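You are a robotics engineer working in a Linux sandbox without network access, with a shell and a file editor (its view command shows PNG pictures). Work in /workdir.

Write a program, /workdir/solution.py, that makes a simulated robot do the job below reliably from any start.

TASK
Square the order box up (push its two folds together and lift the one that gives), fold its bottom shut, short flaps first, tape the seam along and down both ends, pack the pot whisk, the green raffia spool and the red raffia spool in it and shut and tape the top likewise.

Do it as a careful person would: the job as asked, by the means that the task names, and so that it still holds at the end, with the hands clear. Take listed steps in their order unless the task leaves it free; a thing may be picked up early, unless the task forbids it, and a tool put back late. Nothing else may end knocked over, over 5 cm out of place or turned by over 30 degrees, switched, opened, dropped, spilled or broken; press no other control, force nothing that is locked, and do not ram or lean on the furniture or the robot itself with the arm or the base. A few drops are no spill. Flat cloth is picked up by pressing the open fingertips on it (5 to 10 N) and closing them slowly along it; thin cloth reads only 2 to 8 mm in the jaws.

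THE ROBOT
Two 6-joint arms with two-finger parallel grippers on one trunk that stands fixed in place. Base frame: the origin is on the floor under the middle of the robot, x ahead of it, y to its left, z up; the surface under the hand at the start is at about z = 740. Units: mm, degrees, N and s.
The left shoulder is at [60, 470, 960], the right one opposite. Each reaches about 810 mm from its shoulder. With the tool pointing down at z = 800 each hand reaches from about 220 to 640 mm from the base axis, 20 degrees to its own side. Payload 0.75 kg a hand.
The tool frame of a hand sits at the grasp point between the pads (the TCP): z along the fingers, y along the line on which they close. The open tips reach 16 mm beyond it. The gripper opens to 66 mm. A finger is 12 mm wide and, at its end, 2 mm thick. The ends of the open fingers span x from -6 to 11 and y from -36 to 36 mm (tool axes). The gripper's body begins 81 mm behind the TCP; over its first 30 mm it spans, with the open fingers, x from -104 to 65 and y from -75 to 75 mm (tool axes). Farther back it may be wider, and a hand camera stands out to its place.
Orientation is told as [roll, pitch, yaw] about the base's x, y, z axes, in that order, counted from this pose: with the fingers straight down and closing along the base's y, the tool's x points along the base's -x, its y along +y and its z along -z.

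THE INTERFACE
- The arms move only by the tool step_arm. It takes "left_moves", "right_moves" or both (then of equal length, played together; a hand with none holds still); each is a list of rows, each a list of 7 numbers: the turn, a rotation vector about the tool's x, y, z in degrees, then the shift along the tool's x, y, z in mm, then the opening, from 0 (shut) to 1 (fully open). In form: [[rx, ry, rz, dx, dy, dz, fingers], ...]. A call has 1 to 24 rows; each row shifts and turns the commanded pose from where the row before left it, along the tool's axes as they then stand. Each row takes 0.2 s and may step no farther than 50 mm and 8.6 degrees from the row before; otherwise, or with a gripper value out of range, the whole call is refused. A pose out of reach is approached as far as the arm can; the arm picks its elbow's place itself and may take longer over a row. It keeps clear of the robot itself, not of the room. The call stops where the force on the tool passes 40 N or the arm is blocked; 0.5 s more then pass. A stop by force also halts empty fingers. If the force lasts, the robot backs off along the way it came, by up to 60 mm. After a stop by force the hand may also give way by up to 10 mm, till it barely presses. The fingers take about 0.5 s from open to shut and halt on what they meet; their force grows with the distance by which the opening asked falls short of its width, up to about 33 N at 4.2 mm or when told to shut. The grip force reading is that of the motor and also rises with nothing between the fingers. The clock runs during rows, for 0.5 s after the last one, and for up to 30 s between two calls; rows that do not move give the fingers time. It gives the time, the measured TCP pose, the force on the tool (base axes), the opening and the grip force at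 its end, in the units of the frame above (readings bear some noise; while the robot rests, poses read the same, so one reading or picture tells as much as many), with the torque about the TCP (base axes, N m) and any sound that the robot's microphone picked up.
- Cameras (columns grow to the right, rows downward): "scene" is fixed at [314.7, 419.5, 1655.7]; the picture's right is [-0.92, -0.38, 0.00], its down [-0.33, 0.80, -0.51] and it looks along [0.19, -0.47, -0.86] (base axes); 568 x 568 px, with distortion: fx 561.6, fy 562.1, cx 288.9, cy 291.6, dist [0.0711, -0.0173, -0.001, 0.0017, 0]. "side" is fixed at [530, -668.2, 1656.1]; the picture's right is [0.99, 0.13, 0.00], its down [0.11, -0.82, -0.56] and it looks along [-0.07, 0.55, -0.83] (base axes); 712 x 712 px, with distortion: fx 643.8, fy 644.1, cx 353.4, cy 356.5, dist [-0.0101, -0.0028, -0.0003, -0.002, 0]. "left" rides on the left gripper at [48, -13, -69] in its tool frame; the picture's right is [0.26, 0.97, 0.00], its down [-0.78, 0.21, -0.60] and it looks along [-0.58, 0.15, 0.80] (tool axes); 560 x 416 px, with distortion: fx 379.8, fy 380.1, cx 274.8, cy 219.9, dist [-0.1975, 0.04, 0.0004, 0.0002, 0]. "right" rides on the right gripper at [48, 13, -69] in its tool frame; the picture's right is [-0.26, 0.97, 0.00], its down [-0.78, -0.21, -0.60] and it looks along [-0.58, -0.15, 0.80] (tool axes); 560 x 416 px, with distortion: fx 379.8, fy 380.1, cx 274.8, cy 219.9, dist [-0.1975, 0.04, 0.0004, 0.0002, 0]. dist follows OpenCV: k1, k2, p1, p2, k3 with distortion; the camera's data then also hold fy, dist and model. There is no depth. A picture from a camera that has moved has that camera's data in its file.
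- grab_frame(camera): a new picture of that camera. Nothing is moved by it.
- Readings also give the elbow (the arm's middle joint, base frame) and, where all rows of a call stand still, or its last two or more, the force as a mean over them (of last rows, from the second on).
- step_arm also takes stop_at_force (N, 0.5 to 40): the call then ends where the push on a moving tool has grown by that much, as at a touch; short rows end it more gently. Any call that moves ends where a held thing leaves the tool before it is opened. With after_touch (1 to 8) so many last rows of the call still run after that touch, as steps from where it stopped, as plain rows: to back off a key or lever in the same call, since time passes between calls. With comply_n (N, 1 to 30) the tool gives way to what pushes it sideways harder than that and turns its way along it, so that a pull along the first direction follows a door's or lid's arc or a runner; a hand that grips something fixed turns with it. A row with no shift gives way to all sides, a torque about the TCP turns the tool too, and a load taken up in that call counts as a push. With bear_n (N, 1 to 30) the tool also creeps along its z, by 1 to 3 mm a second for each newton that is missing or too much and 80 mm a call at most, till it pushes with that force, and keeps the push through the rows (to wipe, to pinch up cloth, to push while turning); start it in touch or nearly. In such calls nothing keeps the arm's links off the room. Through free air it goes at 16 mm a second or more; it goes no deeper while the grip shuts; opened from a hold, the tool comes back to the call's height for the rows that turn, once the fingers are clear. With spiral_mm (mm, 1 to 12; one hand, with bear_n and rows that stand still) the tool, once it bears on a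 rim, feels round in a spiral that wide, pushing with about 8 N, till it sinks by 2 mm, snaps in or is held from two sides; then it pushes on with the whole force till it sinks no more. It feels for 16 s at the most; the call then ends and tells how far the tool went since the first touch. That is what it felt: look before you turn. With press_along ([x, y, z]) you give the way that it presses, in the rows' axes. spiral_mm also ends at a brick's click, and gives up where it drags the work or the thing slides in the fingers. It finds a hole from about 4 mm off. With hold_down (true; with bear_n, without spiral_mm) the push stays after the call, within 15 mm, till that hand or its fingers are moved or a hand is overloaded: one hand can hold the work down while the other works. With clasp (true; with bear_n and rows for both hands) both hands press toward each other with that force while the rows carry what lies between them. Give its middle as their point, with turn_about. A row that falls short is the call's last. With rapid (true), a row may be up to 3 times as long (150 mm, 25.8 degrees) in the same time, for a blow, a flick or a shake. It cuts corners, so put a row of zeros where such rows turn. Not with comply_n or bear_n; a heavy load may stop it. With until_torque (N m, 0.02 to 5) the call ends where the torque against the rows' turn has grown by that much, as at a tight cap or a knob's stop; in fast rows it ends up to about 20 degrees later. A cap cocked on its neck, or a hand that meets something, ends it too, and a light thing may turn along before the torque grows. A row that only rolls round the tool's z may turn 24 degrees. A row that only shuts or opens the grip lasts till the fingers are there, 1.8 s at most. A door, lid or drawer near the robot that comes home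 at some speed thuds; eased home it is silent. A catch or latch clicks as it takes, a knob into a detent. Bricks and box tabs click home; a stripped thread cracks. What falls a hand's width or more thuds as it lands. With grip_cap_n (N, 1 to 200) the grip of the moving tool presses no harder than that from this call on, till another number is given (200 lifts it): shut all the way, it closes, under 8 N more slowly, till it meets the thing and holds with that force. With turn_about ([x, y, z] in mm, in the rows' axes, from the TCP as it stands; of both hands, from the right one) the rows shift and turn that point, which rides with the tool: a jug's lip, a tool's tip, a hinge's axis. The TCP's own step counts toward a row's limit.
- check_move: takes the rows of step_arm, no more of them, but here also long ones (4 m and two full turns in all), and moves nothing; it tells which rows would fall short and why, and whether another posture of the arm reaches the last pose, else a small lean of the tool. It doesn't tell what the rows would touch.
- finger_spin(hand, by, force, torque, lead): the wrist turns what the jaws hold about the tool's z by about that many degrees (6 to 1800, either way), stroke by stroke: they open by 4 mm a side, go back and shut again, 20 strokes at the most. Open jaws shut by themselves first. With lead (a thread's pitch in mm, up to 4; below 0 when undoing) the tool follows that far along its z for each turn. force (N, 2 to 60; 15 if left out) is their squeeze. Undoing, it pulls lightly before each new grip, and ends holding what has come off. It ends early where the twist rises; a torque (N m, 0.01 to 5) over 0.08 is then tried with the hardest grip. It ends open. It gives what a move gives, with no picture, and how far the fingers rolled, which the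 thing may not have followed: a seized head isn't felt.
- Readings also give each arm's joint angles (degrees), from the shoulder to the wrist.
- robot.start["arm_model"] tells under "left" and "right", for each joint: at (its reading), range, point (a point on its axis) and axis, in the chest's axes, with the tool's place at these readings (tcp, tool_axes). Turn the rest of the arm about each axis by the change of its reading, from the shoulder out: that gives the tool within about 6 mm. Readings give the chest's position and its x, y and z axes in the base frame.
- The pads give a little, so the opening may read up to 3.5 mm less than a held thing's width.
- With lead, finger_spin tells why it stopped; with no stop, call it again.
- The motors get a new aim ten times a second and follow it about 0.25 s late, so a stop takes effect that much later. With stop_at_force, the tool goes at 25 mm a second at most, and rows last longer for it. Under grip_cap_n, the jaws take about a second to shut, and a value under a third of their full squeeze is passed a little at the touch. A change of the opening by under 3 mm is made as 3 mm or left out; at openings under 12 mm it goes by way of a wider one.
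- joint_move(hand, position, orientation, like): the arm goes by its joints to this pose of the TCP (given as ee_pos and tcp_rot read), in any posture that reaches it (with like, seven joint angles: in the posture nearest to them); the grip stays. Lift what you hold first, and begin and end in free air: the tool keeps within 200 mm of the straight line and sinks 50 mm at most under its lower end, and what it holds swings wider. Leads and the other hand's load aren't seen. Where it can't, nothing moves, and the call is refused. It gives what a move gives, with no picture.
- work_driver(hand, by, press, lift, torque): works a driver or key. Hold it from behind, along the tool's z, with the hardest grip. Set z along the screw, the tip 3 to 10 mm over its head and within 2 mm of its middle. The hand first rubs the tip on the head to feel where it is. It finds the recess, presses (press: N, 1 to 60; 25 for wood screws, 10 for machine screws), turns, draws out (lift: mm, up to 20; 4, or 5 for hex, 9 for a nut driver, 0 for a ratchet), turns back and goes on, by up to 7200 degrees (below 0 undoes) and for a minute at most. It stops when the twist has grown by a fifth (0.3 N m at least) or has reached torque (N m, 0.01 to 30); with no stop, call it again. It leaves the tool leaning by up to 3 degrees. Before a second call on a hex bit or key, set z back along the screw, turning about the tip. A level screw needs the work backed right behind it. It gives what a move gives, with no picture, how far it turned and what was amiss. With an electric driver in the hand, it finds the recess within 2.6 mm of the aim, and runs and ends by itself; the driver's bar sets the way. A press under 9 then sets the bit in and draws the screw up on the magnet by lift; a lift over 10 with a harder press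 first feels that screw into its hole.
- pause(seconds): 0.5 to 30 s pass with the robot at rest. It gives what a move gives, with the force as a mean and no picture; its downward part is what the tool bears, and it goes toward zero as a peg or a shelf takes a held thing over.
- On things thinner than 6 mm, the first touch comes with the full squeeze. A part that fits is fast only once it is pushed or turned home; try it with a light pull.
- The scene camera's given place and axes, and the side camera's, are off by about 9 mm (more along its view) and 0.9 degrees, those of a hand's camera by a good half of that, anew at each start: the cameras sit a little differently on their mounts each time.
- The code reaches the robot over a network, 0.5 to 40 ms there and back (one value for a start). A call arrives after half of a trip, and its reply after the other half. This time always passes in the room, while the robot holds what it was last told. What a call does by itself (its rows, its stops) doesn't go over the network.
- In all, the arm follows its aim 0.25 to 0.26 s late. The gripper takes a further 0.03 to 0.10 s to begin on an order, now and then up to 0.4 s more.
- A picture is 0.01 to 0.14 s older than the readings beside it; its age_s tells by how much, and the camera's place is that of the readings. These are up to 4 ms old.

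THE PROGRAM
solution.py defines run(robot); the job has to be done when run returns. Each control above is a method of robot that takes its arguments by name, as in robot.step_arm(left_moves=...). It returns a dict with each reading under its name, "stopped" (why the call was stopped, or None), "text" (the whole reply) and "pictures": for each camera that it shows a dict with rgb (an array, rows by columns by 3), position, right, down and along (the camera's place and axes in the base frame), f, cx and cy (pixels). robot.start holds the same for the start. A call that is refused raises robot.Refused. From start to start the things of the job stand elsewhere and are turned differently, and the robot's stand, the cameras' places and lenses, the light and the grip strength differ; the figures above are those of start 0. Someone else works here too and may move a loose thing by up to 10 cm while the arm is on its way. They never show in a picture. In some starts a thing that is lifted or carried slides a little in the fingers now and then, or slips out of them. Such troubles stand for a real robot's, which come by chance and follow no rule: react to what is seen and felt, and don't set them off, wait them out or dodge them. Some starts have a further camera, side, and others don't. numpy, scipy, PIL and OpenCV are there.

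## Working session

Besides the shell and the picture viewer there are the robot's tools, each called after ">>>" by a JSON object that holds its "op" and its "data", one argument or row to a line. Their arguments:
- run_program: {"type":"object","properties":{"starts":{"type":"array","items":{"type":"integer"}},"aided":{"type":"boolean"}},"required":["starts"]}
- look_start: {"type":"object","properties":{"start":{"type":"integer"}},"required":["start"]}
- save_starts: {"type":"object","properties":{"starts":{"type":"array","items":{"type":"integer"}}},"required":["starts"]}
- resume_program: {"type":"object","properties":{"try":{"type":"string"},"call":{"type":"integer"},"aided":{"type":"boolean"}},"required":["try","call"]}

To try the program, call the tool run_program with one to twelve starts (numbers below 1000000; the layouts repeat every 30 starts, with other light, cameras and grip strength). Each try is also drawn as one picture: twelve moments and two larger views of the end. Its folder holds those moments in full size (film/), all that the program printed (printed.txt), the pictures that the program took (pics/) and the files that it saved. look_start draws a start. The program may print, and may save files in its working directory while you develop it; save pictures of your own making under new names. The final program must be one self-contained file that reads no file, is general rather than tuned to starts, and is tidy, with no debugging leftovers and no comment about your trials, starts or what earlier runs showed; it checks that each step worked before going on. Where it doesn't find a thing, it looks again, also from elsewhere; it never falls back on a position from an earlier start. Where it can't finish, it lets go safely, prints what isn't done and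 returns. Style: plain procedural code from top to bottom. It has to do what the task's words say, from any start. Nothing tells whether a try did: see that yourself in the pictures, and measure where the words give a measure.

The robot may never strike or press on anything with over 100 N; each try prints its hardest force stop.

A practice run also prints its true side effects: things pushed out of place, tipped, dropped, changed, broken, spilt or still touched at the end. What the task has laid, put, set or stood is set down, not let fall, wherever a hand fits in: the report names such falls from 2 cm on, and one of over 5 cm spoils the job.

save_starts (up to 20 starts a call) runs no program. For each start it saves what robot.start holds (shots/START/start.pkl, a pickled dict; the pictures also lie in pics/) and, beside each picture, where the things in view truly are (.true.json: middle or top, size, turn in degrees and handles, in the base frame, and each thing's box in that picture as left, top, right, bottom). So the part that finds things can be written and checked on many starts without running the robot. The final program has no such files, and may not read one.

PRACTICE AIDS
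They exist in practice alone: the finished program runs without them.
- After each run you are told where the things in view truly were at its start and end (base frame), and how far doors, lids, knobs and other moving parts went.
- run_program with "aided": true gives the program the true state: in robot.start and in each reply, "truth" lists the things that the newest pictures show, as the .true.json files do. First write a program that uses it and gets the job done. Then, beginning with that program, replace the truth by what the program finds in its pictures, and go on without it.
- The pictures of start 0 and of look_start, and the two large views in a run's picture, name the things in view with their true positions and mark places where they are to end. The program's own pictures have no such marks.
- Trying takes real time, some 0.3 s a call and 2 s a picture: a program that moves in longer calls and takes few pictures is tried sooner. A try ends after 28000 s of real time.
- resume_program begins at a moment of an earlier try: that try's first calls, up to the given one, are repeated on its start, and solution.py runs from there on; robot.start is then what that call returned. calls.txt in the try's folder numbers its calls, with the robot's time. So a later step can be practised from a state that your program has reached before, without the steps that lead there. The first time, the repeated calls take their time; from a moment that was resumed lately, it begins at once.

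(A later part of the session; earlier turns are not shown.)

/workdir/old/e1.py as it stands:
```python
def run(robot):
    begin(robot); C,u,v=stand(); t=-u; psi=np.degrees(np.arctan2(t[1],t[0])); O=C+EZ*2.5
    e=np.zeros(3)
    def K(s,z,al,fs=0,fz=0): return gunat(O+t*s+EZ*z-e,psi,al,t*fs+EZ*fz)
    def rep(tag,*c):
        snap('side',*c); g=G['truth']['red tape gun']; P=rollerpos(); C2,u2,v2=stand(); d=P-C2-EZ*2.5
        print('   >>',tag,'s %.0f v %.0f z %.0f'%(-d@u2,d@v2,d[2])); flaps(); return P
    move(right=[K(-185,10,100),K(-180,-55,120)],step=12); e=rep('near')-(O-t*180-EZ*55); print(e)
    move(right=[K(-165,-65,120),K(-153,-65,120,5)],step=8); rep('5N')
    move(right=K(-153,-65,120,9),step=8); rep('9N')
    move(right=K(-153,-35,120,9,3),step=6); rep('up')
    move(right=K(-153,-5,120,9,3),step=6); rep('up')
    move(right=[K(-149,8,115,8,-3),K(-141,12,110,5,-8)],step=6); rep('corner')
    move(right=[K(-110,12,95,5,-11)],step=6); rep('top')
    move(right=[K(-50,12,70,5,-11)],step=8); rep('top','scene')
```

```bash
cd /workdir; cat see.py; cat main.py; cat dev.py; cat e1.py; cat mk; cat L; cat V; cat Y
```

```text
# ---------------------------------------------------------------- seeing

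DARK, PLAIN, CARD, RED, GREEN = range(5)
CORNERS = np.array([[i, j, k] for i in (0, 1) for j in (0, 1) for k in (0, 1)])
MARGIN = 70
FINGER = ((14.7, (0.1, 9.7), (32.3, 33.7)), (-39.2, (-17.4, 21.6), (36.7, 54.3)))  # at two z: from and to in x and y


def look(camera):
    """A new picture without its distortion, with its pixels sorted by colour and the outlines of coloured things."""
    picture = call("grab_frame", camera=camera)["pictures"][camera]
    view = {"camera": camera, "place": picture["position"],
            "axes": np.column_stack([picture["right"], picture["down"], picture["along"]])}
    if camera in HANDS:
        p, R, q = reading(camera)
        sag = 0.38 * (np.cross(Z, R[:, 2]) @ jacobian(camera, q)[3:]) * [0, 0, 0, 1, 1, 0]
        view.update(place=R.T @ (view["place"] - p), axes=R.T @ view["axes"], q=q + sag)
    lens = np.array([[picture["f"], 0, picture["cx"]], [0, picture.get("fy", picture["f"]), picture["cy"]], [0, 0, 1]])
    view["lens"] = lens + MARGIN * np.outer(X + Y, Z)
    size = [length + 2 * MARGIN for length in picture["rgb"].shape[1::-1]]
    maps = cv2.initUndistortRectifyMap(lens, vec(*picture.get("dist", [0] * 5)), None, view["lens"], size, cv2.CV_32FC1)
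    rgb = cv2.remap(cv2.GaussianBlur(np.float32(picture["rgb"]), (0, 0), 0.9), *maps, cv2.INTER_LINEAR)
    red, green, blue = np.log(rgb + 4).transpose(2, 0, 1)
    warmth, yellow = red - green + 0.08 * green, green - blue + 0.1 * green  # the same in light and shade
    if camera not in state["table"]:
        x, y, _ = on_level(view, np.indices(size[::-1])[::-1].T, TABLE).T
        zone = (abs(x - 450) < 150) & (abs(y + 100) < 450)
        zone &= (green > np.percentile(green[zone], 96) - 0.2) & (rgb.max(axis=2) < 252)
        state["table"][camera] = [np.median(shade[zone]) for shade in (warmth, yellow, green)]
    warmth, yellow, light = (shade - table for shade, table in zip((warmth, yellow, green), state["table"][camera]))
    lit = rgb.max(axis=2) > 0.13 * np.exp(state["table"][camera][2])
    colours = np.select([~lit, warmth > yellow + 0.3, (warmth < -0.15) & (yellow > 0.2), warmth > 0.07, light > -1.1],
                        [DARK, RED, GREEN, CARD, PLAIN], DARK)
    arms = np.zeros(colours.shape, np.uint8)
    for _, polygon in silhouettes(view, [part for hand in HANDS if hand != camera for part in arm_parts(hand)]):
        cv2.fillConvexPoly(arms, np.int32(polygon), 1)
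    colours[(arms > 0) & (colours == PLAIN)] = DARK
    coloured = ndimage.binary_dilation(cv2.medianBlur(np.uint8(colours > PLAIN), 5))
    clear = ~ndimage.binary_dilation(ndimage.binary_opening(colours == DARK, np.ones((4, 4))), iterations=4)
    return {**view, "colours": np.uint8(colours), "light": light, "shades": np.dstack([warmth, yellow, light]),
            "outline": border(coloured, clear)}


def border(mask, clear):
    """The points on the mask's edge: column, row, the way out, and whether clear of dark things that may hide more."""
    down, right = np.gradient(cv2.GaussianBlur(np.float32(~mask), (0, 0), 2))
    more, edges = np.dstack([right, down, clear]), [np.diff(mask, axis=axis) for axis in (0, 1)]
    return np.vstack([np.hstack([np.argwhere(edge)[:, ::-1] + np.eye(2)[1 - axis] / 2, np.delete(more, 0, axis)[edge]])
                      for axis, edge in enumerate(edges)])


def own_fingers(views):
    """A view in the tool's frame of the open fingers: they are what stays dark in a hand's pictures."""
    view = {key: value for key, value in views[0].items() if key != "q"}
    column, row = np.int32(view["lens"][:2, 2])
    bright = ndimage.label(np.sort([each["light"] for each in views], axis=0)[-2] > -0.75)[0]
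    middle = np.zeros(bright.shape, bool)
    middle[row - 140:row + 140, column - 230:column + 230] = True
    finger = np.array([[x, y, z] for z, xs, ys in FINGER for x in xs for y in ys])
    outline = border(~ndimage.binary_fill_holes(bright == bright[row, column]), middle)
    return {**view, "outline": outline[outline[:, 4] > 0], "parts": [(DARK, finger), (DARK, finger * [1, -1, 1])]}


def standpoint(view):
    """The camera's place and axes when it took the picture."""
    error = errors[view["camera"]]
    p, R = forward(view["camera"], view["q"] + error[6:]) if "q" in view else (ZERO, np.eye(3))
    return p + R @ (view["place"] + error[:3]), R @ view["axes"] @ spin(error[3:6])


def on_level(view, pixels, height):
    """Where the rays through these pixels meet a level plane."""
    eye, R = standpoint(view)
    rays = np.insert(np.asarray(pixels, float), 2, 1, axis=-1) @ (R @ np.linalg.inv(view["lens"])).T
    return eye + rays * (height - eye[2]) / np.minimum(rays[..., 2:], -1e-3)


def silhouettes(view, parts):
    """The colour and the polygon in the picture of each convex part, the farthest first."""
    eye, R = standpoint(view)
    out = []
    for colour, points in sorted(view.get("parts", parts), key=lambda part: -np.linalg.norm(part[1].mean(axis=0) - eye)):
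        seen = (points - eye) @ R @ view["lens"].T
        pixels = seen[:, :2] / np.maximum(seen[:, 2:], 15)
        out.append((colour, pixels[cv2.convexHull(np.float32(pixels), returnPoints=False)[:, 0]]))
    return out


def outside(view, parts, outline):
    """How far each point of an outline lies outside the parts' silhouette (below 0 within), and the way out there."""
    distance, out = np.full(len(outline), 1e3), np.zeros((len(outline), 2))
    for _, polygon in silhouettes(view, parts):
        sides = np.roll(polygon, -1, axis=0) - polygon
        normals = sides[:, ::-1] * [1, -1] / (np.hypot(*sides.T)[:, None] + 1e-9)
        beyond = outline[:, :2] @ normals.T - (polygon * normals).sum(axis=1)
        nearer = beyond.max(axis=1) < distance
        distance[nearer], out[nearer] = beyond[nearer].max(axis=1), normals[beyond[nearer].argmax(axis=1)]
    return distance, out


def along_silhouette(view, parts, limit):
    """Some of the outline's points that are near the silhouette and face its way."""
    distance, out = outside(view, parts, view["outline"])
    facing = view["outline"][:, 2:4]
    points = view["outline"][(abs(distance) < limit) & ((facing * out).sum(axis=1) > 0.6 * np.hypot(*facing.T))]
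    return points[::len(points) // 300 + 1]


def match(views, parts):
    """Up to 1: how well the parts' colours are seen where they would be, and none just beside them."""
    score = area = 0
    for view in views:
        seen = view["colours"][::2, ::2]
        drawn = np.zeros(seen.shape, np.uint8)
        for colour, polygon in silhouettes(view, parts):
            cv2.fillConvexPoly(drawn, np.int32(polygon * 8), colour, shift=4)
        score -= np.count_nonzero((cv2.dilate(drawn, np.ones((9, 9))) > 0) & (cv2.dilate(drawn, None) == 0) & (seen > PLAIN))
        seen, drawn = seen[drawn > 0], drawn[drawn > 0]
        weight = np.where(drawn == CARD, 1, 2)
        score += weight @ ((seen == drawn) * 1.0 - (seen == PLAIN) - 0.3 * ((seen > PLAIN) & (seen != drawn)))
        area += weight @ np.where(seen == DARK, 0.25, 1)
    return score / (area + 20)


def fit(views, shape, guess, spread, reach=(30, 10, 4)):
    """The numbers, within about `spread` of the guess, with which shape(*numbers) has the outlines seen."""
    change = np.zeros(len(guess))
    for limit in reach:
        parts = shape(*(guess + change * spread))
        near = [along_silhouette(view, parts, limit * 1.5) for view in views]

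        def misses(change):
            parts = shape(*(guess + change * spread))
            miss = np.concatenate([outside(view, parts, points)[0] for view, points in zip(views, near)]) / (limit / 3)
            miss = np.where(np.vstack(near)[:, 4], miss, np.maximum(miss, 0))
            return np.r_[np.sign(miss) * np.sqrt(np.log1p(miss ** 2)) * 0.3, change]
        change = least_squares(misses, change, max_nfev=12, xtol=1e-4, ftol=1e-3).x
    return guess + change * spread


def best(views, shape, guesses, spread):
    """The match and the numbers of the best fit from the likeliest guesses."""
    likeliest = sorted(guesses, key=lambda guess: -match(views, shape(*guess)))[:2]
    fits = [fit(views, shape, vec(*guess), vec(*spread[:len(guess)])) for guess in likeliest]
    return max([(match(views, shape(*numbers)), numbers) for numbers in fits], key=lambda pair: pair[0])


def climb(views, shape, guess, strides):
    """The match and the place that strides in x, y and yaw lead to from a guess, as long as the match grows."""
    top = match(views, shape(*guess)), vec(*guess)
    for stride in strides:
        for _ in range(5):
            turn = top[1][2] if len(guess) == 3 else 0
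            moves = (spin(Z * turn) * [1, 1, 0.5]).T[:len(guess), :len(guess)] * stride
            tries = [(match(views, shape(*place)), place) for place in top[1] + np.vstack([moves, -moves])]
            if max(score for score, _ in tries) <= top[0]:
                break
            top = max(tries, key=lambda pair: pair[0])
    return top


def block(corner, *edges):
    return corner + CORNERS @ np.array(edges)


def cylinder(start, end, radius, end_radius=None):
    ring = np.array([heading(angle) for angle in range(0, 360, 18)]) @ axes(end - start, vec(0.3, 0.1, 0.9)).T
    return np.vstack([start + ring * radius, end + ring * (end_radius or radius)])


def arm_parts(hand):
    q, (p, R) = joints(hand), pose(hand)
    elbow = SHOULDER[hand] + spin(Z * MIRROR[hand] * q[0]) @ spin(Y * q[1]) @ vec(60, 0, 300)
    wrist = p - R[:, 2] * WRIST
    links = [cylinder(end + unit(end - start) * 35, start, 52) for start, end in ((SHOULDER[hand], elbow), (elbow, wrist), (p, wrist))]
    head = [block(vec(-25, -77, -105), X * 50, Y * 154, Z * 40), block(vec(-115, -33, -155), X * 115, Y * 66, Z * 55)]
    return [(DARK, points) for points in links + [p + points @ R.T for points in head]]


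def box_parts(middle, u, w, corner, near=(0, 0, 0, 0), far=(0, 0, 0, 0)):
    """The box with its long walls along u. The left, right, front and back flaps on the side w are `near`."""
    n = np.cross(w, u)
    across = u * cos(corner) + n * sin(corner)
    walls, flaps = [], []
    for index, side in enumerate((-1, 1, -1, 1)):
        centre, along, out, width, height, flap, length = (
            (middle + side * u * 137.5, across, side * np.cross(across, w), 75, 57, 69, 74) if index < 2 else
            (middle + side * across * 75, u, side * n, 138, 61, 134, 75.5))
        walls.append(block(centre - along * width - w * height, along * 2 * width, w * 2 * height, out * 3.5))
        for end, angle in ((w, near[index]), (-w, far[index])):
            flaps.append(block(centre + end * height - along * flap, along * 2 * flap,
                               (end * cos(angle) - out * sin(angle)) * length, (out * cos(angle) + end * sin(angle)) * 3.5))
    return [(CARD, points) for points in (np.vstack(walls), *flaps)]


def lying_box(x, y, yaw, corner=1.6):
    u = heading(yaw)
    return box_parts(vec(x, y, TABLE + 3.5 + 75 * sin(corner)), u, np.cross(u, Z), corner, far=[90 * state["taped"]] * 4)


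def standing_box(x, y, yaw, corner, *flaps):
    """The box on its open top flaps, or on its shut bottom once it is turned over."""
    middle, lower = (vec(x, y, TABLE + 64.5), [90] * 4) if state["turned"] else (vec(x, y, TABLE + 136), [0] * 4)
    return box_parts(middle, heading(yaw), Z, corner, flaps, lower)


def any_box(*numbers):
    return standing_box(*numbers) if len(numbers) > 4 else lying_box(*numbers)


def spool(colour, x, y, yaw=None):
    """A raffia spool that stands, or lies with its axis that way."""
    axis = Z if yaw is None else heading(yaw)
    middle = vec(x, y, TABLE + (28 if yaw is None else 26))
    return [(shade, cylinder(middle + axis * start, middle + axis * end, radius))
            for shade, start, end, radius in ((CARD, -28, -25, 26), (colour, -25, 25, 23.5), (CARD, 25, 28, 26))]


def whisk(x, y, yaw):
    """The pot whisk, with its bound end that way."""
    middle, axis = vec(x, y, TABLE + 24), heading(yaw)
    return [(colour, cylinder(middle + axis * start, middle + axis * end, *radii)) for colour, start, end, *radii in
            ((CARD, -123, 62, 23, 19), (RED, 62, 76, 23), (GREEN, 76, 105, 22), (CARD, 105, 123, 18))]


def gun_parts(origin, R):
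    """The tape gun. Its x points to the nose and its z along the roll's axis."""
    parts = ((CARD, cylinder(vec(35, 5, -24), vec(35, 5, 24), 54)), (RED, cylinder(vec(35, 5, 24), vec(35, 5, 26), 36)),
             (RED, block(vec(-153, -28, -15), X * 125, Y * 21.6, Z * 30)),
             (CARD, block(vec(146, -56, -24), vec(-69, 95, 0), vec(-1, -1, 0), Z * 48)))
    return [(colour, origin + points @ R.T) for colour, points in parts]


def lying_gun(x, y, yaw):
    return gun_parts(vec(x, y, TABLE + 29), spin(Z * yaw))


# Each loose thing's shape, a colour that gives it away, and where that colour lies on it.
THINGS = {"pot whisk": (whisk, GREEN, X * 90),
          "green raffia spool": (lambda *place: spool(GREEN, *place), GREEN, ZERO),
          "red raffia spool": (lambda *place: spool(RED, *place), RED, ZERO),
          "tape gun": (lying_gun, RED, X * 35)}
GOODS = list(THINGS)[:3]


def handler(name):
    return "left" if name in GOODS else "right"


def recognise(views, name):
    """The match and the place of a thing on the table."""
    shape, colour, mark = THINGS[name]
    patches = []
    for view in views:
        _, _, sizes, middles = cv2.connectedComponentsWithStats(np.uint8(view["colours"] == colour))
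        patches += list(on_level(view, middles[1:][sizes[1:, 4] > 25], TABLE + 35))
    found = [(0, None)]
    for patch in patches:
        if 150 < patch[0] < 750 and -250 < patch[1] * -MIRROR[handler(name)] < 850:
            guesses = [(*(patch - spin(Z * yaw) @ mark)[:2], yaw) for yaw in range(0, 360, 12 if mark.any() else 45)]
            guesses += [] if mark.any() else [patch[:2] + (dx, dy) for dx in (-15, 0, 15) for dy in (-15, 0, 15)]
            found.append(climb(views, shape, max(guesses, key=lambda guess: match(views, shape(*guess))), (10, 5, 2)))
    return max(found, key=lambda pair: pair[0])


def calibrate(views, box):
    """Finds the flat box and, from how it looks from many sides, the errors of the cameras and the joints."""
    def shape(x, y, yaw, *rest):
        errors["left"], errors["right"], errors["scene"] = np.split(vec(*rest), (12, 24))
        return lying_box(x, y, yaw)
    own = [4, 3, 6, 0.35, 0.35, 0.35, 1, 0.7, 0.7, 2.5, 1.7, 2.5]
    spread = vec(50, 50, 10, *own, *own, 9, 9, 9, 1, 1, 1)
    fingers_seen = [own_fingers([view for view in views if view["camera"] == hand]) for hand in HANDS]
    numbers = fit(views + fingers_seen, shape, np.r_[box, np.zeros(30)], spread, (45, 15, 6, 3))
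    shape(*numbers)
    return numbers[:3]


def gaze(hand, eye, target, roll=0):
    """A waypoint that puts the hand's camera at `eye` and has it look at `target`."""
    along = unit(target - eye)
< truncated lines 284-336 >
...       if not missing:
            break
    return missing


def find_box(*guesses, free=HANDS):
    """Looks at the box, which should be about as in one of the guesses, and most likely as in the first.

    A guess holds the box's x, y and yaw, the angle of its corner and, if it stands, those of its upper flaps."""
    target = any_box(*guesses[0])[0][1].mean(axis=0)
    for back, aside, enough in ((330, 0, 0.78), (270, 170, 0.72), (270, -170, 0.66)):
        hover(**{hand: viewpoint(hand, target, back, aside, 1150, 0) for hand in free})
        views = [look(camera) for camera in ("scene", *free)]
        for span in ([0], range(-3, 4)):
            shifts = [vec(x * 35, y * 35, yaw * 10) for x in span for y in span for yaw in span]
            score, box = best(views, any_box, [(*(guess[:3] + shift), *guess[3:]) for guess in guesses for shift in shifts],
                              (30, 30, 10, 12, 20, 20, 20, 20))
            if score > enough:
                return box
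    raise Trouble("the box does not look as it should")


def run(robot):
    undone = ["squaring the box up", "shutting and taping its bottom", *(f"packing the {name}" for name in GOODS),
              "shutting and taping its top"]
    try:
        wake(robot)
        box = square_up(survey())
        undone.pop(0)
        box = shut_and_tape(insist(stand_up, box, *CLOSING, 80, 0, 0, 0, 0))
        undone.pop(0)
        box = turn_over(box)
        for name in GOODS:
            box = pack(name, box)
            undone.pop(0)
        shut_and_tape(box)
        undone.pop(0)
        hover(**{hand: overview(hand) for hand in HANDS})
    except (Trouble, robot.Refused) as trouble:
        print(f"Stopped: {trouble}. Not done: {', '.join(undone) or 'moving the hands away'}.")
        try:
            let_go()
        except (Trouble, robot.Refused) as trouble:
            print(f"The hands may not be clear: {trouble}.")
# ---- dev only
import os, pickle, glob, sys, time
np.set_printoptions(precision=0, suppress=True, linewidth=200, formatter={'float':lambda x:'%.0f'%x})
_log=open('log.txt','w') if 'runs' in os.getcwd() else None
_print=print
def print(*a):
    if _log: _log.write(' '.join(str(x) for x in a)+'\n'); _log.flush()
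    else: _print(*a)
TR={}; D={'n':0}; TRACE={}; SPLIT=set()
_call=call
def note(r):
    for t in r.get('truth') or []: TR[t['name'].replace('order box ','')]=t
def callers():
    f=sys._getframe(2); out=[]
    while f and f.f_code.co_name not in('stages','run'): out.append((f.f_code.co_name,f.f_lineno)); f=f.f_back
    return [o for o in out if o[0] not in('call','play','move','both','hover','rise','<listcomp>','<dictcomp>','<lambda>','look','snap','tell','wrapped','<genexpr>')]
def call(control,**kw):
    r=_call(control,**kw); D['n']+=1; note(r)
    odd=[l for l in r['text'].split('\n') if not any(l.startswith(k) for k in('time_s','left_','right_','chest')) and 'joints allow' not in l and 'stops so far' not in l and l.strip()]
    odd=[l for l in odd if l!='heard: rip' or not TRACE]
    if odd and control!='grab_frame': print('   #%d'%D['n'],'%s:%d'%(callers()+[('',0)])[0],' | '.join(odd).replace('(the readings are from after the stop)','').replace('the commanded pose is now the measured one','').replace('approached as far as the arm can','')[:150])
    if control=='grab_frame':
        os.makedirs('data',exist_ok=True); c=r['pictures'][kw['camera']]
        pickle.dump({'cam':c,'truth':dict(TR),'read':{h:reading(h) for h in HANDS},'errors':dict(errors),'tag':'/'.join(n for n,_ in callers()[:2]),'name':kw['camera'],'state':{k:v for k,v in state.items() if k not in('robot','reply')}},open('data/%03d_%s.pkl'%(D['n'],kw['camera']),'wb'))
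    return r
def snap(*cams):
    return [call('grab_frame',camera=c)['pictures'][c] for c in cams if c in state['robot'].start['pictures'] or c!='side']
def mark(tag):
    r=state['reply']; os.makedirs('state',exist_ok=True); D['tag']=tag
    pickle.dump({'key':r['right_ee_pos']+r['left_ee_pos'],'arm':arm,'D':D,'TR':TR,'errors':errors,'state':{k:v for k,v in state.items() if k not in('robot','reply')}},open('state/%.1f.pkl'%r['time_s'],'wb'))
    print('== MARK',tag,'call',D['n'],'t',r['time_s'])
def begin(robot):
    if robot.start['time_s']==0: note(robot.start); wake(robot); return None
    t=robot.start['time_s']; key=np.array(robot.start['right_ee_pos']+robot.start['left_ee_pos']); top=None; st=os.getcwd().split('start')[-1].split('_')[0]
    for f in sorted(glob.glob('/workdir/runs/*/state/*.pkl')):
        d=abs(float(os.path.basename(f)[:-4])-t)
        if d<12:
            s=pickle.load(open(f,'rb')); e=np.abs(np.array(s['key'])-key).max()+d/3
            if 'errors' in s and e<16 and (top is None or e<=top[0]): top=(e,f,s)
    if not top: print('NO STATE'); raise SystemExit
    s=top[2]; arm.update(s['arm']); errors.update(s['errors']); state.update(s['state'],robot=robot,reply=robot.start); state.setdefault('taped',state['turned']); state['box']=np.r_[state['box'],0] if len(state['box'])==3 else state['box']; D.update(s['D']); TR.update(s['TR']); note(robot.start)
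    print('resumed',top[1][14:],D['tag'],'%.1f'%top[0]); return D['tag']
def errs(*hs):
    return ' | '.join('%s e%s F%s w%.0f q%s'%(h[0],pose(h)[0]-forward(h,arm[h]['q'])[0],np.array(state['reply'][h+'_force']),gap(h),joints(h)) for h in hs or HANDS)
def tbox():
    b=TR['order box']; c=np.array(b['centre']); u=heading(b['yaw']); w=unit(np.array(TR['front bottom flap']['pivot'])-c); w=unit(w-u*(w@u)); n=np.cross(w,u); th=TR['left wall']['now']
    return c+75*(u*cos(th)+n*sin(th))+n*1.75,u,w,th
def truebox():
    if not all(k in TR for k in('order box','front bottom flap','left wall')): return ''
    f=lambda n:'%d'%TR[n]['now'] if n in TR else '?'; C,u,w,th=tbox()
    return 'T%s yaw %.0f wz %.0f th %.0f bot %s top %s'%(C,bearing(u),w[2]*100,th,*[' '.join(f(n+' %s flap'%e) for n in('left','right','front','back')) for e in('bottom','top')])
def tell(tag='',cams=('scene',)):
    snap(*cams); print('  #%d'%D['n'],tag,truebox())
from scipy.spatial import cKDTree
def _g(x,y,z): return np.array([[a,b,15.5-c] for a in np.linspace(*x,max(2,int((x[1]-x[0])/10))) for b in np.linspace(*y,max(2,int((y[1]-y[0])/10))) for c in np.linspace(*z,max(2,int((z[1]-z[0])/10)))])
def hand_points(h,q,grip):
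    p,R=forward(h,q); w=33*grip
    P=[_g((-22,22),(-75,75),(97,118)),_g((45,65),(MIRROR[h]*13-12,MIRROR[h]*13+12),(85,115)),_g((-104,-55),(-31,31),(118,158)),_g((-35,35),(-30,30),(97,230))]
    P+=[np.array([[x,s*(w+y),15.5-t] for t in range(0,97,8) for x in(-1-min(t,54)*.3*0,10+min(t,54)*.22,-min(t,54)*.3) for y in(0,1.4+min(t,60)*.38)]) for s in(-1,1)]
    wr=p-R[:,2]*WRIST; Rs=spin(Z*MIRROR[h]*q[0])@spin(Y*q[1]); el=SHOULDER[h]+Rs@vec(60,0,300)
    return np.vstack([p+np.vstack(P)@R.T]+[wr+(el-wr)*t+d*25 for t in np.linspace(0,1,20) for d in(X,-X,Y,-Y,Z,-Z)])
_play=play
def play(plan,**o):
    n=len(next(iter(plan.values()))); top=(1e3,0)
    for i in sorted({*range(0,n,3),n-1}):
        P=[hand_points(h,*[(plan[h][i] if h in plan else arm[h]).get(k,arm[h][k]) for k in('q','grip')]) for h in HANDS]
        d,j=cKDTree(P[0]).query(P[1],distance_upper_bound=60); k=d.argmin()
        if d[k]<top[0]: top=(d[k],i,P[1][k])
    if top[0]<22: print('   CLOSE %.0f row %d/%d'%(top[0],top[1],n),top[2],'%s:%d'%(callers()+[('',0)])[0])
    return _play(plan,**o)
def wrapped_move(_move=move):
    def wrapped(step=30,turn=7,**ways):
        c=callers(); ways={h:w if isinstance(w,list) else [w] for h,w in ways.items()}; n=max(map(len,ways.values()))
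        if c and c[0][0] in SPLIT and n>1 and sys._getframe(1).f_code.co_name!='hover':
            for i in range(n): wrapped(step,turn,**{h:w[min(i,len(w)-1)] for h,w in ways.items()})
            return
        _move(step,turn,**ways)
        if c and c[0][0] in TRACE and not D.get('busy'):
            D['busy']=1; t=TRACE[c[0][0]]; print(' %s:%d'%c[0],errs(*ways)) if t is not gunrep else 0
            if callable(t): t()
            elif t: tell('',t)
            D['busy']=0
    return wrapped
move=wrapped_move()
def logged(f,say):
    def wrapped(*a,**k):
        r=f(*a,**k); t=say(r,*a)
        if t: print('#%d'%D['n'],f.__name__,t)
        return r
    return wrapped
def _best(r,*a): D['score']=r[0]
best=logged(best,_best)
find_box=logged(find_box,lambda r,*a:'%s %.2f %s'%(r,D['score'],truebox()))
calibrate=logged(calibrate,lambda r,views,*a:'%s min %.2f %s L%s R%s'%(r,min(match([v],lying_box(*r)) for v in views[-8:]),truebox()[:26],errors['left'][6:]*10,errors['right'][6:]*10))
def _miss(name,p):
    t=TR.get(name.replace('tape gun','red tape gun'))
    return '' if t is None or p is None else 'err %s'%(p[:2]-t['centre'][:2])
recognise=logged(recognise,lambda r,v,n:'%s %.2f %s %s'%(n[:5],r[0],r[1],_miss(n,r[1])) if r[0]<0.5 or D.get('all') or (n.replace('tape gun','red tape gun') in TR and np.abs(r[1][:2]-TR[n.replace('tape gun','red tape gun')]['centre'][:2]).max()>11) else '')
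reach_for=logged(reach_for,lambda r,n:'%s %.2f %s %s'%(n[:5],D['score'],state['places'][n],_miss(n,state['places'][n])))
def stages(robot,table,stop=None):
    tag=begin(robot); names=[n for n,_ in table]
    for n,f in table[names.index(tag)+1 if tag in names else 1 if tag else 0:]:
        try: r=f(state.get('box'))
        except Trouble as e: print('TROUBLE',n,e); return
        except Exception:
            import traceback; print(traceback.format_exc()[-900:]); return
        if r is not None: state['box']=r
        mark(n)
        if n==stop: break
def truegun():
    g=TR.get('red tape gun')
    if not g: return None
    c=np.array(g['centre']); h=np.array(g['handles'][0]); p,R0=pose('right')
    def res(x):
        R=spin(x)
        return np.r_[(c+R@vec(-93.4,-17,0)-h),(np.degrees(np.arccos(R[2,2]))-g['tilt']),0.1*(R[:,1]+R0[:,1])*57,wrap(bearing(R[:,0])-g['yaw'])*np.hypot(R[0,0],R[1,0])]
    return c,spin(least_squares(res,rotvec(R0@spin(Y*-50)@np.diag([1.,-1,-1]))).x)
def gunrep(tag='',cams=('scene',)):
    TR.pop('red tape gun',0); snap(*cams); t=truegun(); heard=' '.join(sorted({h[:12]+'x%d'%state['heard'].count(h) for h in state['heard']}))
    if not t: print('  #%d'%D['n'],tag,'no gun',truebox(),heard); return None,50
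    c,Rg=t; p,R0=pose('right'); C,u,w,th=tbox(); d=c+Rg@ROLLER-C-Z*63; rel=-rotvec(R0.T@Rg@np.diag([1.,-1,-1])); d=vec(d@u,d@np.cross(Z,u),d[2])
    wy=arm['right']['ahead'][-1]; B=spin(Z*bearing(u)); e=(fingertip('right',wy['at'])-wy['point'])@B; pl=(wy['point']-vec(*state['box'][:2],C[2]+63))@B
    print('  #%d'%D['n'],tag,'plan',pl,'e',e,'true',d,'uns',d-pl-e,'rel',rel[1:],'c',vec(Rg[:,2]@u,Rg[2,2])*57,'w%.0f'%gap('right'),truebox()[1:].replace('wz 100 ','') if D.get('tb')!=truebox() else '',heard); D['tb']=truebox(); state['heard'].clear()
    return d,rel[1]

roller_offset=logged(roller_offset,lambda r,*a:str(r and np.array(r)))
tape_shades=logged(tape_shades,lambda r,*a:'min %.2f med %.2f nan %d%s'%(np.nanmin(r),np.nanmedian(r),np.isnan(r).sum(),' %s'%(r*100) if np.nanmin(r)<.3 else ''))
_find=find_box
def find_box(*g,**k):
    r=_find(*g,**k); state['box']=r; c=callers(); f=sys._getframe(1)
    mark(f.f_locals['action'].__name__ if f.f_code.co_name=='insist' else f.f_code.co_name); return r
def resume(robot,at):
    """the job from a step on"""
    begin(robot); box=state['box']; state.setdefault('home',None)
    T=[('square',square_up),('up',lambda b:insist(stand_up,b,*CLOSING,80,0,0,0,0)),('shut',shut_and_tape),('turn',turn_over)]+[(n[:3],lambda b,n=n:pack(n,b)) for n in GOODS]+[('top',shut_and_tape)]
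    N=[n for n,_ in T]
    for n,f in T[N.index(at[0]):N.index(at[-1])+1]: box=f(box)
def guard(f):
    def run(robot):
        try: f(robot)
        except Exception:
            import traceback; print(traceback.format_exc()[-700:])
        print('END',truebox(),'t',state['reply']['time_s'])
    return run
run=guard(run)
#!/bin/bash
cd /workdir; cat core.py "$@" > solution.py; python3 -m py_compile solution.py
#!/usr/bin/env python3
# L [width] [run] [grep]: log of a run; marks get the call number of calls.txt
import sys,glob,re
w=int(sys.argv[1]) if len(sys.argv)>1 else 170; r=sys.argv[2] if len(sys.argv)>2 else '-'
ds=sorted(glob.glob('/workdir/runs/*/')); ds=[ds[-1]] if r=='-' else [d for d in ds if d.split('/')[-2].startswith(r)] if '-' not in r else [d for d in ds if int(r.split('-')[0])<=int(d.split('/')[-2][:3])<=int(r.split('-')[1] or 999)]
for d in ds:
    print(d.split('/')[-2]); C=[]; out=['']
    try:
        for l in open(d+'calls.txt'):
            m=re.match(r'\s*(\d+)\D+?([\d.]+) s',l) or re.match(r'\s*(\d+)\s+([\d.]+)',l)
            if m: C.append((int(m[1]),float(m[2])))
    except OSError: pass
    for l in open(d+'log.txt'):
        m=re.match(r'== MARK (\S+) call (\d+) t ([\d.]+)',l)
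        if m and C: out[-1]='%s@%d %s'%(m[1],max(c[0] for c in C if c[1]<float(m[3])+.35),out[-1].replace('find_box ','').replace('wz 100 ','').replace('yaw ','')); continue
        out.append(l.rstrip())
    for l in out:
        if len(sys.argv)<4 or re.search(sys.argv[3],l): print(l[:w])
#!/usr/bin/env python3
# V cols width  run:idx[,idx][:r|c|rc] ...   raw / class pictures of the program's looks (idx = my call number)
from off import *
import sys,glob
ims=[]
for a in sys.argv[3:]:
    r,idx,*m=a.split(':'); m=m[0] if m else 'rc'
    for i in idx.split(','):
        f=glob.glob('runs/%s/data/%03d_*.pkl'%(r.replace('_','_start'),int(i)))[0]; d=pickle.load(open(f,'rb'))
        state.update(d['state']); errors.update(d['errors']); v=view_of(d)
        for k in m:
            im=draw(v,(),k=='r')[100:-100,100:-100].copy(); cv2.putText(im,'%s %s %s'%(r,i,d['name']),(8,40),0,1.4,(0,255,255),3); ims.append(im)
sheet(ims,'v/a.png',int(sys.argv[1]),int(sys.argv[2]))
#!/usr/bin/env python3
# Y cols width run|- cam idx,idx|all x y z halfmm [cam ...]  crops about a 3D point (halfmm 0 = whole)
import sys,glob,cv2,numpy as np,os
from sheet import sheet
from lib0 import loadcam,project
if os.path.exists('/workdir/v/a.png'): os.remove('/workdir/v/a.png')
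r=sys.argv[3]; d=sorted(glob.glob('/workdir/runs/%s*/'%('' if r=='-' else r)))[-1]; ims=[]; a=sys.argv[4:]
while a:
    cam,idx,x,y,z,w=a[:6]; a=a[6:]; f=sorted(glob.glob(d+'pics/*_%s.png'%cam)); P=np.array([x,y,z],float); w=float(w)
    I=range(len(f)) if idx=='all' else range(*slice(*[int(k) if k else None for k in idx.split(':')]).indices(len(f))) if ':' in idx else [int(i) for i in idx.split(',')]
    for i in I:
        if i>=len(f): continue
        c=loadcam(f[i]); im=c['rgb'][...,::-1]
        if w:
            uv=project(c,P); s=w*c['f']/((P-c['position'])@c['along']); n=int(sys.argv[2])
            im=cv2.warpAffine(im,np.array([[2*s/n,0,uv[0]-s],[0,2*s/n,uv[1]-s]]),(n,n),flags=cv2.INTER_CUBIC|cv2.WARP_INVERSE_MAP)
        im=np.ascontiguousarray(im); cv2.putText(im,os.path.basename(f[i])[:-4],(3,14),0,.5,(0,255,255),1); ims.append(im)
sheet(ims,'/workdir/v/a.png',int(sys.argv[1]),int(sys.argv[2]))
```

```bash
cd /workdir; ls runs | tail -20; ls runs/076_start0 runs/076_start0/* | head -60
```

```text
063_start7
064_start7
065_start7
066_start7
067_start7
068_start7
069_start7
070_start7
071_start0
071_start1
071_start18
071_start3
072_start1
073_start1
074_start1
075_start1
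076_start0
076_start1
076_start18
076_start3
runs/076_start0/calls.txt
runs/076_start0/film.png
runs/076_start0/log.txt
runs/076_start0/printed.txt
runs/076_start0/solution.py

runs/076_start0:
calls.txt
data
film
film.png
log.txt
pics
printed.txt
solution.py
state

runs/076_start0/data:
004_scene.pkl
005_left.pkl
006_right.pkl
008_left.pkl
010_left.pkl
011_scene.pkl
013_left.pkl
015_left.pkl
016_scene.pkl
019_right.pkl
021_right.pkl
022_scene.pkl
025_right.pkl
027_right.pkl
028_scene.pkl
031_right.pkl
033_left.pkl
035_left.pkl
037_left.pkl
040_left.pkl
042_left.pkl
053_left.pkl
055_left.pkl
059_left.pkl
061_left.pkl
072_left.pkl
074_left.pkl
077_left.pkl
079_left.pkl
089_left.pkl
091_scene.pkl
092_left.pkl
093_right.pkl
100_scene.pkl
101_left.pkl
102_right.pkl
123_scene.pkl
124_left.pkl
125_right.pkl
136_scene.pkl
137_left.pkl
138_right.pkl
```

```bash
cd /workdir; sed -n 278,340p see.py; ./L 200 076_start0 | grep -v rip | tail -50
```

```text
    return numbers[:3]


def gaze(hand, eye, target, roll=0):
    """A waypoint that puts the hand's camera at `eye` and has it look at `target`."""
    along = unit(target - eye)
    R = spin(along * roll) @ axes(along, -Z) @ axes(vec(-0.58, -0.15 * MIRROR[hand], 0.8), X).T
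    return aim(eye, R, at=vec(48, 13 * MIRROR[hand], -69), grip=1)


def viewpoint(hand, target, back, aside, height, roll):
    """A view of the target from that far back toward the hand's shoulder and that far to the side."""
    out = (target - SHOULDER[hand])[:2]
    radius = np.clip(np.linalg.norm(out) - back, 260, 500)
    eye = SHOULDER[hand] + heading(bearing(out) + np.degrees(aside * MIRROR[hand] / radius)) * radius
    return gaze(hand, vec(*eye[:2], height), target, roll * MIRROR[hand])


def overview(hand, attempt=0):
    """A view of the hand's side of the table; each attempt has another."""
    back, aside = ((220, 0), (280, 170), (200, -170))[attempt % 3]
    y = (170 if hand == "left" else -480) + (0, 180, -180)[attempt // 3]
    return viewpoint(hand, vec(450, y, TABLE), back, aside, 1150, 0)


def survey():
    """Finds the flat box, and on it the errors of the cameras and the joints."""
    for attempt in range(3):
        hover(**{hand: overview(hand, attempt) for hand in HANDS})
        views, close = [look(camera) for camera in ("scene", *HANDS)], []
        guesses = [(x, y, yaw) for x in range(300, 660, 40) for y in range(-460, 80, 40) for yaw in range(-126, -50, 12)]
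        _, box = best(views, lying_box, guesses, (50, 50, 10))
        for hand in HANDS:
            for view in ((300, 0, 1100, 0), (150, -200, 1130, -50), (80, 0, 1140, 80), (150, 200, 1130, 50)):
                move(**{hand: viewpoint(hand, vec(*box[:2], TABLE), *view)})
                close.append(look(hand))
                views += [look("scene")] if view[1] else []
            move(**{hand: overview(hand)})
        known = {hand: errors[hand][6:].copy() for hand in HANDS}
        box = calibrate(views + close, box)
        for hand in HANDS:
            arm[hand]["q"] = arm[hand]["q"] + errors[hand][6:] - known[hand]
        if min(match([view], lying_box(*box)) for view in close) > 0.75:
            return np.r_[box, 0]
    raise Trouble("the flat box is not to be seen")


def seek(*names, attempts=9):
    """Looks over the table for these things, all of one hand's side, and notes their places. Returns the missing."""
    hand, missing, views = handler(names[0]), list(names), []
    for attempt in range(attempts):
        hover(**{hand: overview(hand, attempt)})
        views = views[-1:] + [look(hand)]
        for name in missing[:]:
            score, place = recognise(views, name)
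            if score > (0.45 if attempt else 0.6):
                state["places"][name] = place
                missing.remove(name)
        if not missing:
            break
    return missing


076_start0

#29 calibrate [505 -262 -96] min 0.91 T[503 -263 746] yaw -96 wz L[-0 -1 3 -5 1 -6] R[8 -5 8 -8 -25 17]
#33 recognise pot w 0.00 None
#35 recognise pot w 0.12 [412 -36 146] err [-20 -51]
#45 reach_for red r 0.86 [370 191] err [-2 2]
#53 recognise pot w 0.00 None
#63 reach_for green 0.83 [551 117] err [-1 2]
#72 recognise pot w 0.00 None
#81 reach_for pot w 0.56 [432 16 184] err [0 1]
make_room@93 #93 [505 -262 -96 1] 0.90 T[503 -263 746] -96 wz 0 th 2 bot 0 0 0 0 top 0 0 0 0
make_room@102 #102 [432 -187 -90 2] 0.91 T[431 -188 746] -90 wz 0 th 2 bot 0 0 0 0 top 0 0 0 0
square_up@125 #125 [432 -103 -91 91] 0.92 T[431 -103 819] -91 wz 0 th 91 bot 0 0 0 0 top 0 0 0 0
stand_up@138 #138 [372 -140 -49 80 1 1 1 3] 0.83 T[369 -140 876] -49 th 80 bot 0 0 0 0 top 0 0 1 0
seat@151 #151 [385 -151 -48 90 0 -1 1 3] 0.85 T[383 -151 876] -48 th 90 bot 0 -1 0 0 top 0 0 1 0
fold_shorts@164 #164 [385 -154 -48 89 90 90 2 2] 0.82 T[383 -153 876] -48 th 89 bot 92 93 0 0 top 0 0 0 1
fold_longs@180 #180 [326 -39 -8 95 90 45 90 82] 0.79 T[338 -44 876] 21 th 87 bot 92 92 0 21 top 0 0 0 1
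#188 reach_for tape  0.80 [613 -586 24] err [6 5]
   #192 take_gun:1079 stopped in row 3 (right hand): the force on the tool passed its limit at 40 N ;
   #193 take_gun:1079 stopped in row 3 (right hand): the force on the tool passed its limit at 40 N ;
   #194 take_gun:1079 stopped in row 3 (right hand): the force on the tool passed its limit at 40 N ;
take_gun: an arm is blocked
   #195 let_go:766 stopped in row 3 (right hand): the force on the tool passed its limit at 40 N ;
   #196 let_go:766 stopped in row 3 (right hand): the force on the tool passed its limit at 40 N ;
   #197 let_go:766 stopped in row 4 (right hand): the force on the tool passed its limit at 40 N ;
Stopped: an arm is blocked. Not done: shutting and taping its bottom, packing the pot whisk, packing the green raffia spool, packing the red raffia spool, shutting and taping its top.
   #198 let_go:766 stopped in row 3 (right hand): the force on the tool passed its limit at 40 N ;
   #199 let_go:766 stopped in row 4 (right hand): the force on the tool passed its limit at 40 N ;
END T[338 -44 876] yaw 21 wz 100 th 87 bot 92 92 0 20 top 0 0 0 1 t 403.9
```

```bash
cd /workdir; ./L 200 076_start18 | grep -v rip | tail -30;  ./L 200 076_start1 | grep -v rip | grep -A100 076_start1$ | head -70 | tail -55
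```

```text
076_start18

#30 calibrate [476 -181 -63] min 0.89 T[471 -174 746] yaw -62 wz L[9 2 -1 -8 -31 47] R[-13 1 -1 18 4 -22]
#32 recognise tape  0.45 [568 -460 156] err [67 4]
#36 recognise green 0.33 [385 179 -14] err [-83 -149]
#38 recognise green 0.47 [478 322] err [10 -6]
#48 reach_for red r 0.83 [686 207] err [9 -7]
#55 recognise green 0.43 [476 325] err [8 -3]
#64 reach_for pot w 0.49 [472 164 172] err [9 -6]
#72 recognise green 0.34 [479 322] err [11 -6]
make_room@78 #78 [475 -181 -63 2] 0.91 T[471 -174 746] -62 wz 0 th 2 bot 0 0 0 0 top 0 0 0 0
make_room@87 #87 [434 -148 -90 1] 0.92 T[428 -143 746] -90 wz 0 th 2 bot 0 0 0 0 top 0 0 0 0
square_up@110 #110 [431 -62 -90 90] 0.91 T[424 -57 819] -90 wz 0 th 91 bot 0 0 0 0 top 0 0 0 0
stand_up@126 #126 [379 -142 -49 77 -1 5 -2 5] 0.82 T[375 -137 876] -49 th 78 bot 0 0 0 1 top 0 0 1 0
seat@143 #143 [382 -147 -48 90 0 3 -3 5] 0.79 T[378 -143 876] -48 th 91 bot 0 -1 0 1 top 0 0 1 0
fold_shorts@157 #157 [380 -146 -49 89 90 90 1 7] 0.80 T[375 -143 876] -48 th 88 bot 93 93 0 1 top 0 0 1 1
fold_longs@171 #171 [386 -146 -48 90 90 90 75 91] 0.84 T[371 -153 875] -48 th 89 bot 93 93 74 58 top 0 0 12 -9
#178 reach_for tape  0.79 [504 -464 15] err [3 -0]
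#188 roller_offset [-56  33]
#190 roller_offset [-26  36]
   #201 touch:1151 heard: snap
Stopped: the box does not look as it should. Not done: shutting and taping its bottom, packing the pot whisk, packing the green raffia spool, packing the red raffia spool, shutting and taping its top.
END T[245 164 867] yaw -90 wz 91 th 90 bot 92 92 42 34 top 1 0 1 0 t 463.1
#190 reach_for tape  0.75 [557 -410 348] err [-2 1]
#200 roller_offset [-57 30]
#203 roller_offset [-23 28]
   #211 touch:1151 heard: snap
#236 recognise tape  0.31 [626 -441 131] err [56 -24]
shut_and_tape@242 #242 [385 -136 -51 90 90 90 95 105] 0.88 T[393 -137 876] -51 th 88 bot 92 93 90 90 top -1 0 1 0
#245 tape_shades min -0.01 med -0.00 nan 0 [-1 0 -0 0 1 -0 -0 -0 -0 -0 -0 -0 -0 -0 -1 1 2 2 3 3]
#246 tape_shades min -0.02 med -0.00 nan 0 [0 0 -0 -0 -1 -1 -1 -1 -1 -1 -1 -2 -1 -1 26 26 23 19 17 16]
fold_longs@259 #259 [387 -137 -51 90 90 90 90 106] 0.85 T[394 -138 876] -51 th 88 bot 92 93 90 90 top -1 0 1 0
#268 reach_for tape  0.76 [568 -415 350] err [-2 2]
   #272 take_gun:1079 stopped in row 3 (right hand): the force on the tool passed its limit at 40 N ;
   #273 take_gun:1079 stopped in row 3 (right hand): the force on the tool passed its limit at 40 N ;
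#284 roller_offset [-46 31]
#287 roller_offset [-22 29]
   #307 tape:1177 heard: snap
shut_and_tape@324 #324 [387 -136 -51 90 90 90 95 106] 0.88 T[394 -137 876] -51 th 88 bot 92 93 90 90 top -1 0 1 0
#327 tape_shades min 0.22 med 0.47 nan 0 [39 40 42 44 47 47 49 49 50 49 49 49 48 48 47 34 30 26 23 22]
#328 tape_shades min 0.11 med 0.47 nan 0 [55 54 54 53 52 50 50 49 49 48 47 46 45 44 44 19 15 14 12 11]
fold_longs@341 #341 [387 -138 -51 90 90 90 90 105] 0.85 T[394 -139 876] -51 th 88 bot 92 93 90 90 top -1 0 1 0
#350 reach_for tape  0.77 [572 -411 -6] err [-2 3]
   #354 take_gun:1079 stopped in row 3 (right hand): the force on the tool passed its limit at 40 N ;
#363 roller_offset [-55  32]
#366 roller_offset [-26  28]
   #385 tape:1177 heard: snap
#398 recognise tape  0.39 [637 -437 134] err [57 -19]
shut_and_tape@404 #404 [387 -135 -51 90 90 90 95 109] 0.88 T[394 -136 876] -51 th 88 bot 92 93 90 90 top -1 0 0 0
#407 tape_shades min 0.24 med 0.48 nan 0 [40 43 44 46 48 48 49 48 49 49 49 48 48 49 48 37 31 27 24 24]
#408 tape_shades min 0.16 med 0.48 nan 0 [57 56 56 54 54 53 52 50 49 49 47 47 48 47 47 24 20 18 16 16]
fold_longs@421 #421 [387 -136 -51 90 90 90 90 105] 0.85 T[394 -137 876] -51 th 88 bot 92 93 90 90 top -1 0 1 0
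#430 reach_for tape  0.78 [578 -415 -7] err [-2 3]
   #434 take_gun:1079 stopped in row 3 (right hand): the force on the tool passed its limit at 40 N ;
#443 roller_offset [-32  29]
#446 roller_offset [-24  28]
   #465 tape:1177 heard: snap
#480 recognise tape  0.39 [640 -441 132] err [57 -23]
shut_and_tape@486 #486 [387 -136 -51 90 90 90 95 109] 0.88 T[394 -137 876] -50 th 88 bot 92 93 90 90 top 0 0 1 0
#489 tape_shades min 0.26 med 0.47 nan 0 [39 42 43 46 47 48 48 48 48 48 48 47 48 49 47 42 38 34 29 26]
#490 tape_shades min 0.15 med 0.48 nan 0 [56 56 54 55 53 52 51 50 49 48 48 47 47 46 47 23 19 17 16 15]
Stopped: the tape does not stick. Not done: shutting and taping its bottom, packing the pot whisk, packing the green raffia spool, packing the red raffia spool, shutting and taping its top.
END T[394 -137 876] yaw -50 wz 100 th 88 bot 92 93 90 90 top 0 0 1 0 t 1020.2
076_start18

#30 calibrate [476 -181 -63] min 0.89 T[471 -174 746] yaw -62 wz L[9 2 -1 -8 -31 47] R[-13 1 -1 18 4 -22]
#32 recognise tape  0.45 [568 -460 156] err [67 4]
#36 recognise green 0.33 [385 179 -14] err [-83 -149]
#38 recognise green 0.47 [478 322] err [10 -6]
#48 reach_for red r 0.83 [686 207] err [9 -7]
#55 recognise green 0.43 [476 325] err [8 -3]
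#64 reach_for pot w 0.49 [472 164 172] err [9 -6]
#72 recognise green 0.34 [479 322] err [11 -6]
make_room@78 #78 [475 -181 -63 2] 0.91 T[471 -174 746] -62 wz 0 th 2 bot 0 0 0 0 top 0 0 0 0
make_room@87 #87 [434 -148 -90 1] 0.92 T[428 -143 746] -90 wz 0 th 2 bot 0 0 0 0 top 0 0 0 0
square_up@110 #110 [431 -62 -90 90] 0.91 T[424 -57 819] -90 wz 0 th 91 bot 0 0 0 0 top 0 0 0 0
stand_up@126 #126 [379 -142 -49 77 -1 5 -2 5] 0.82 T[375 -137 876] -49 th 78 bot 0 0 0 1 top 0 0 1 0
seat@143 #143 [382 -147 -48 90 0 3 -3 5] 0.79 T[378 -143 876] -48 th 91 bot 0 -1 0 1 top 0 0 1 0
```

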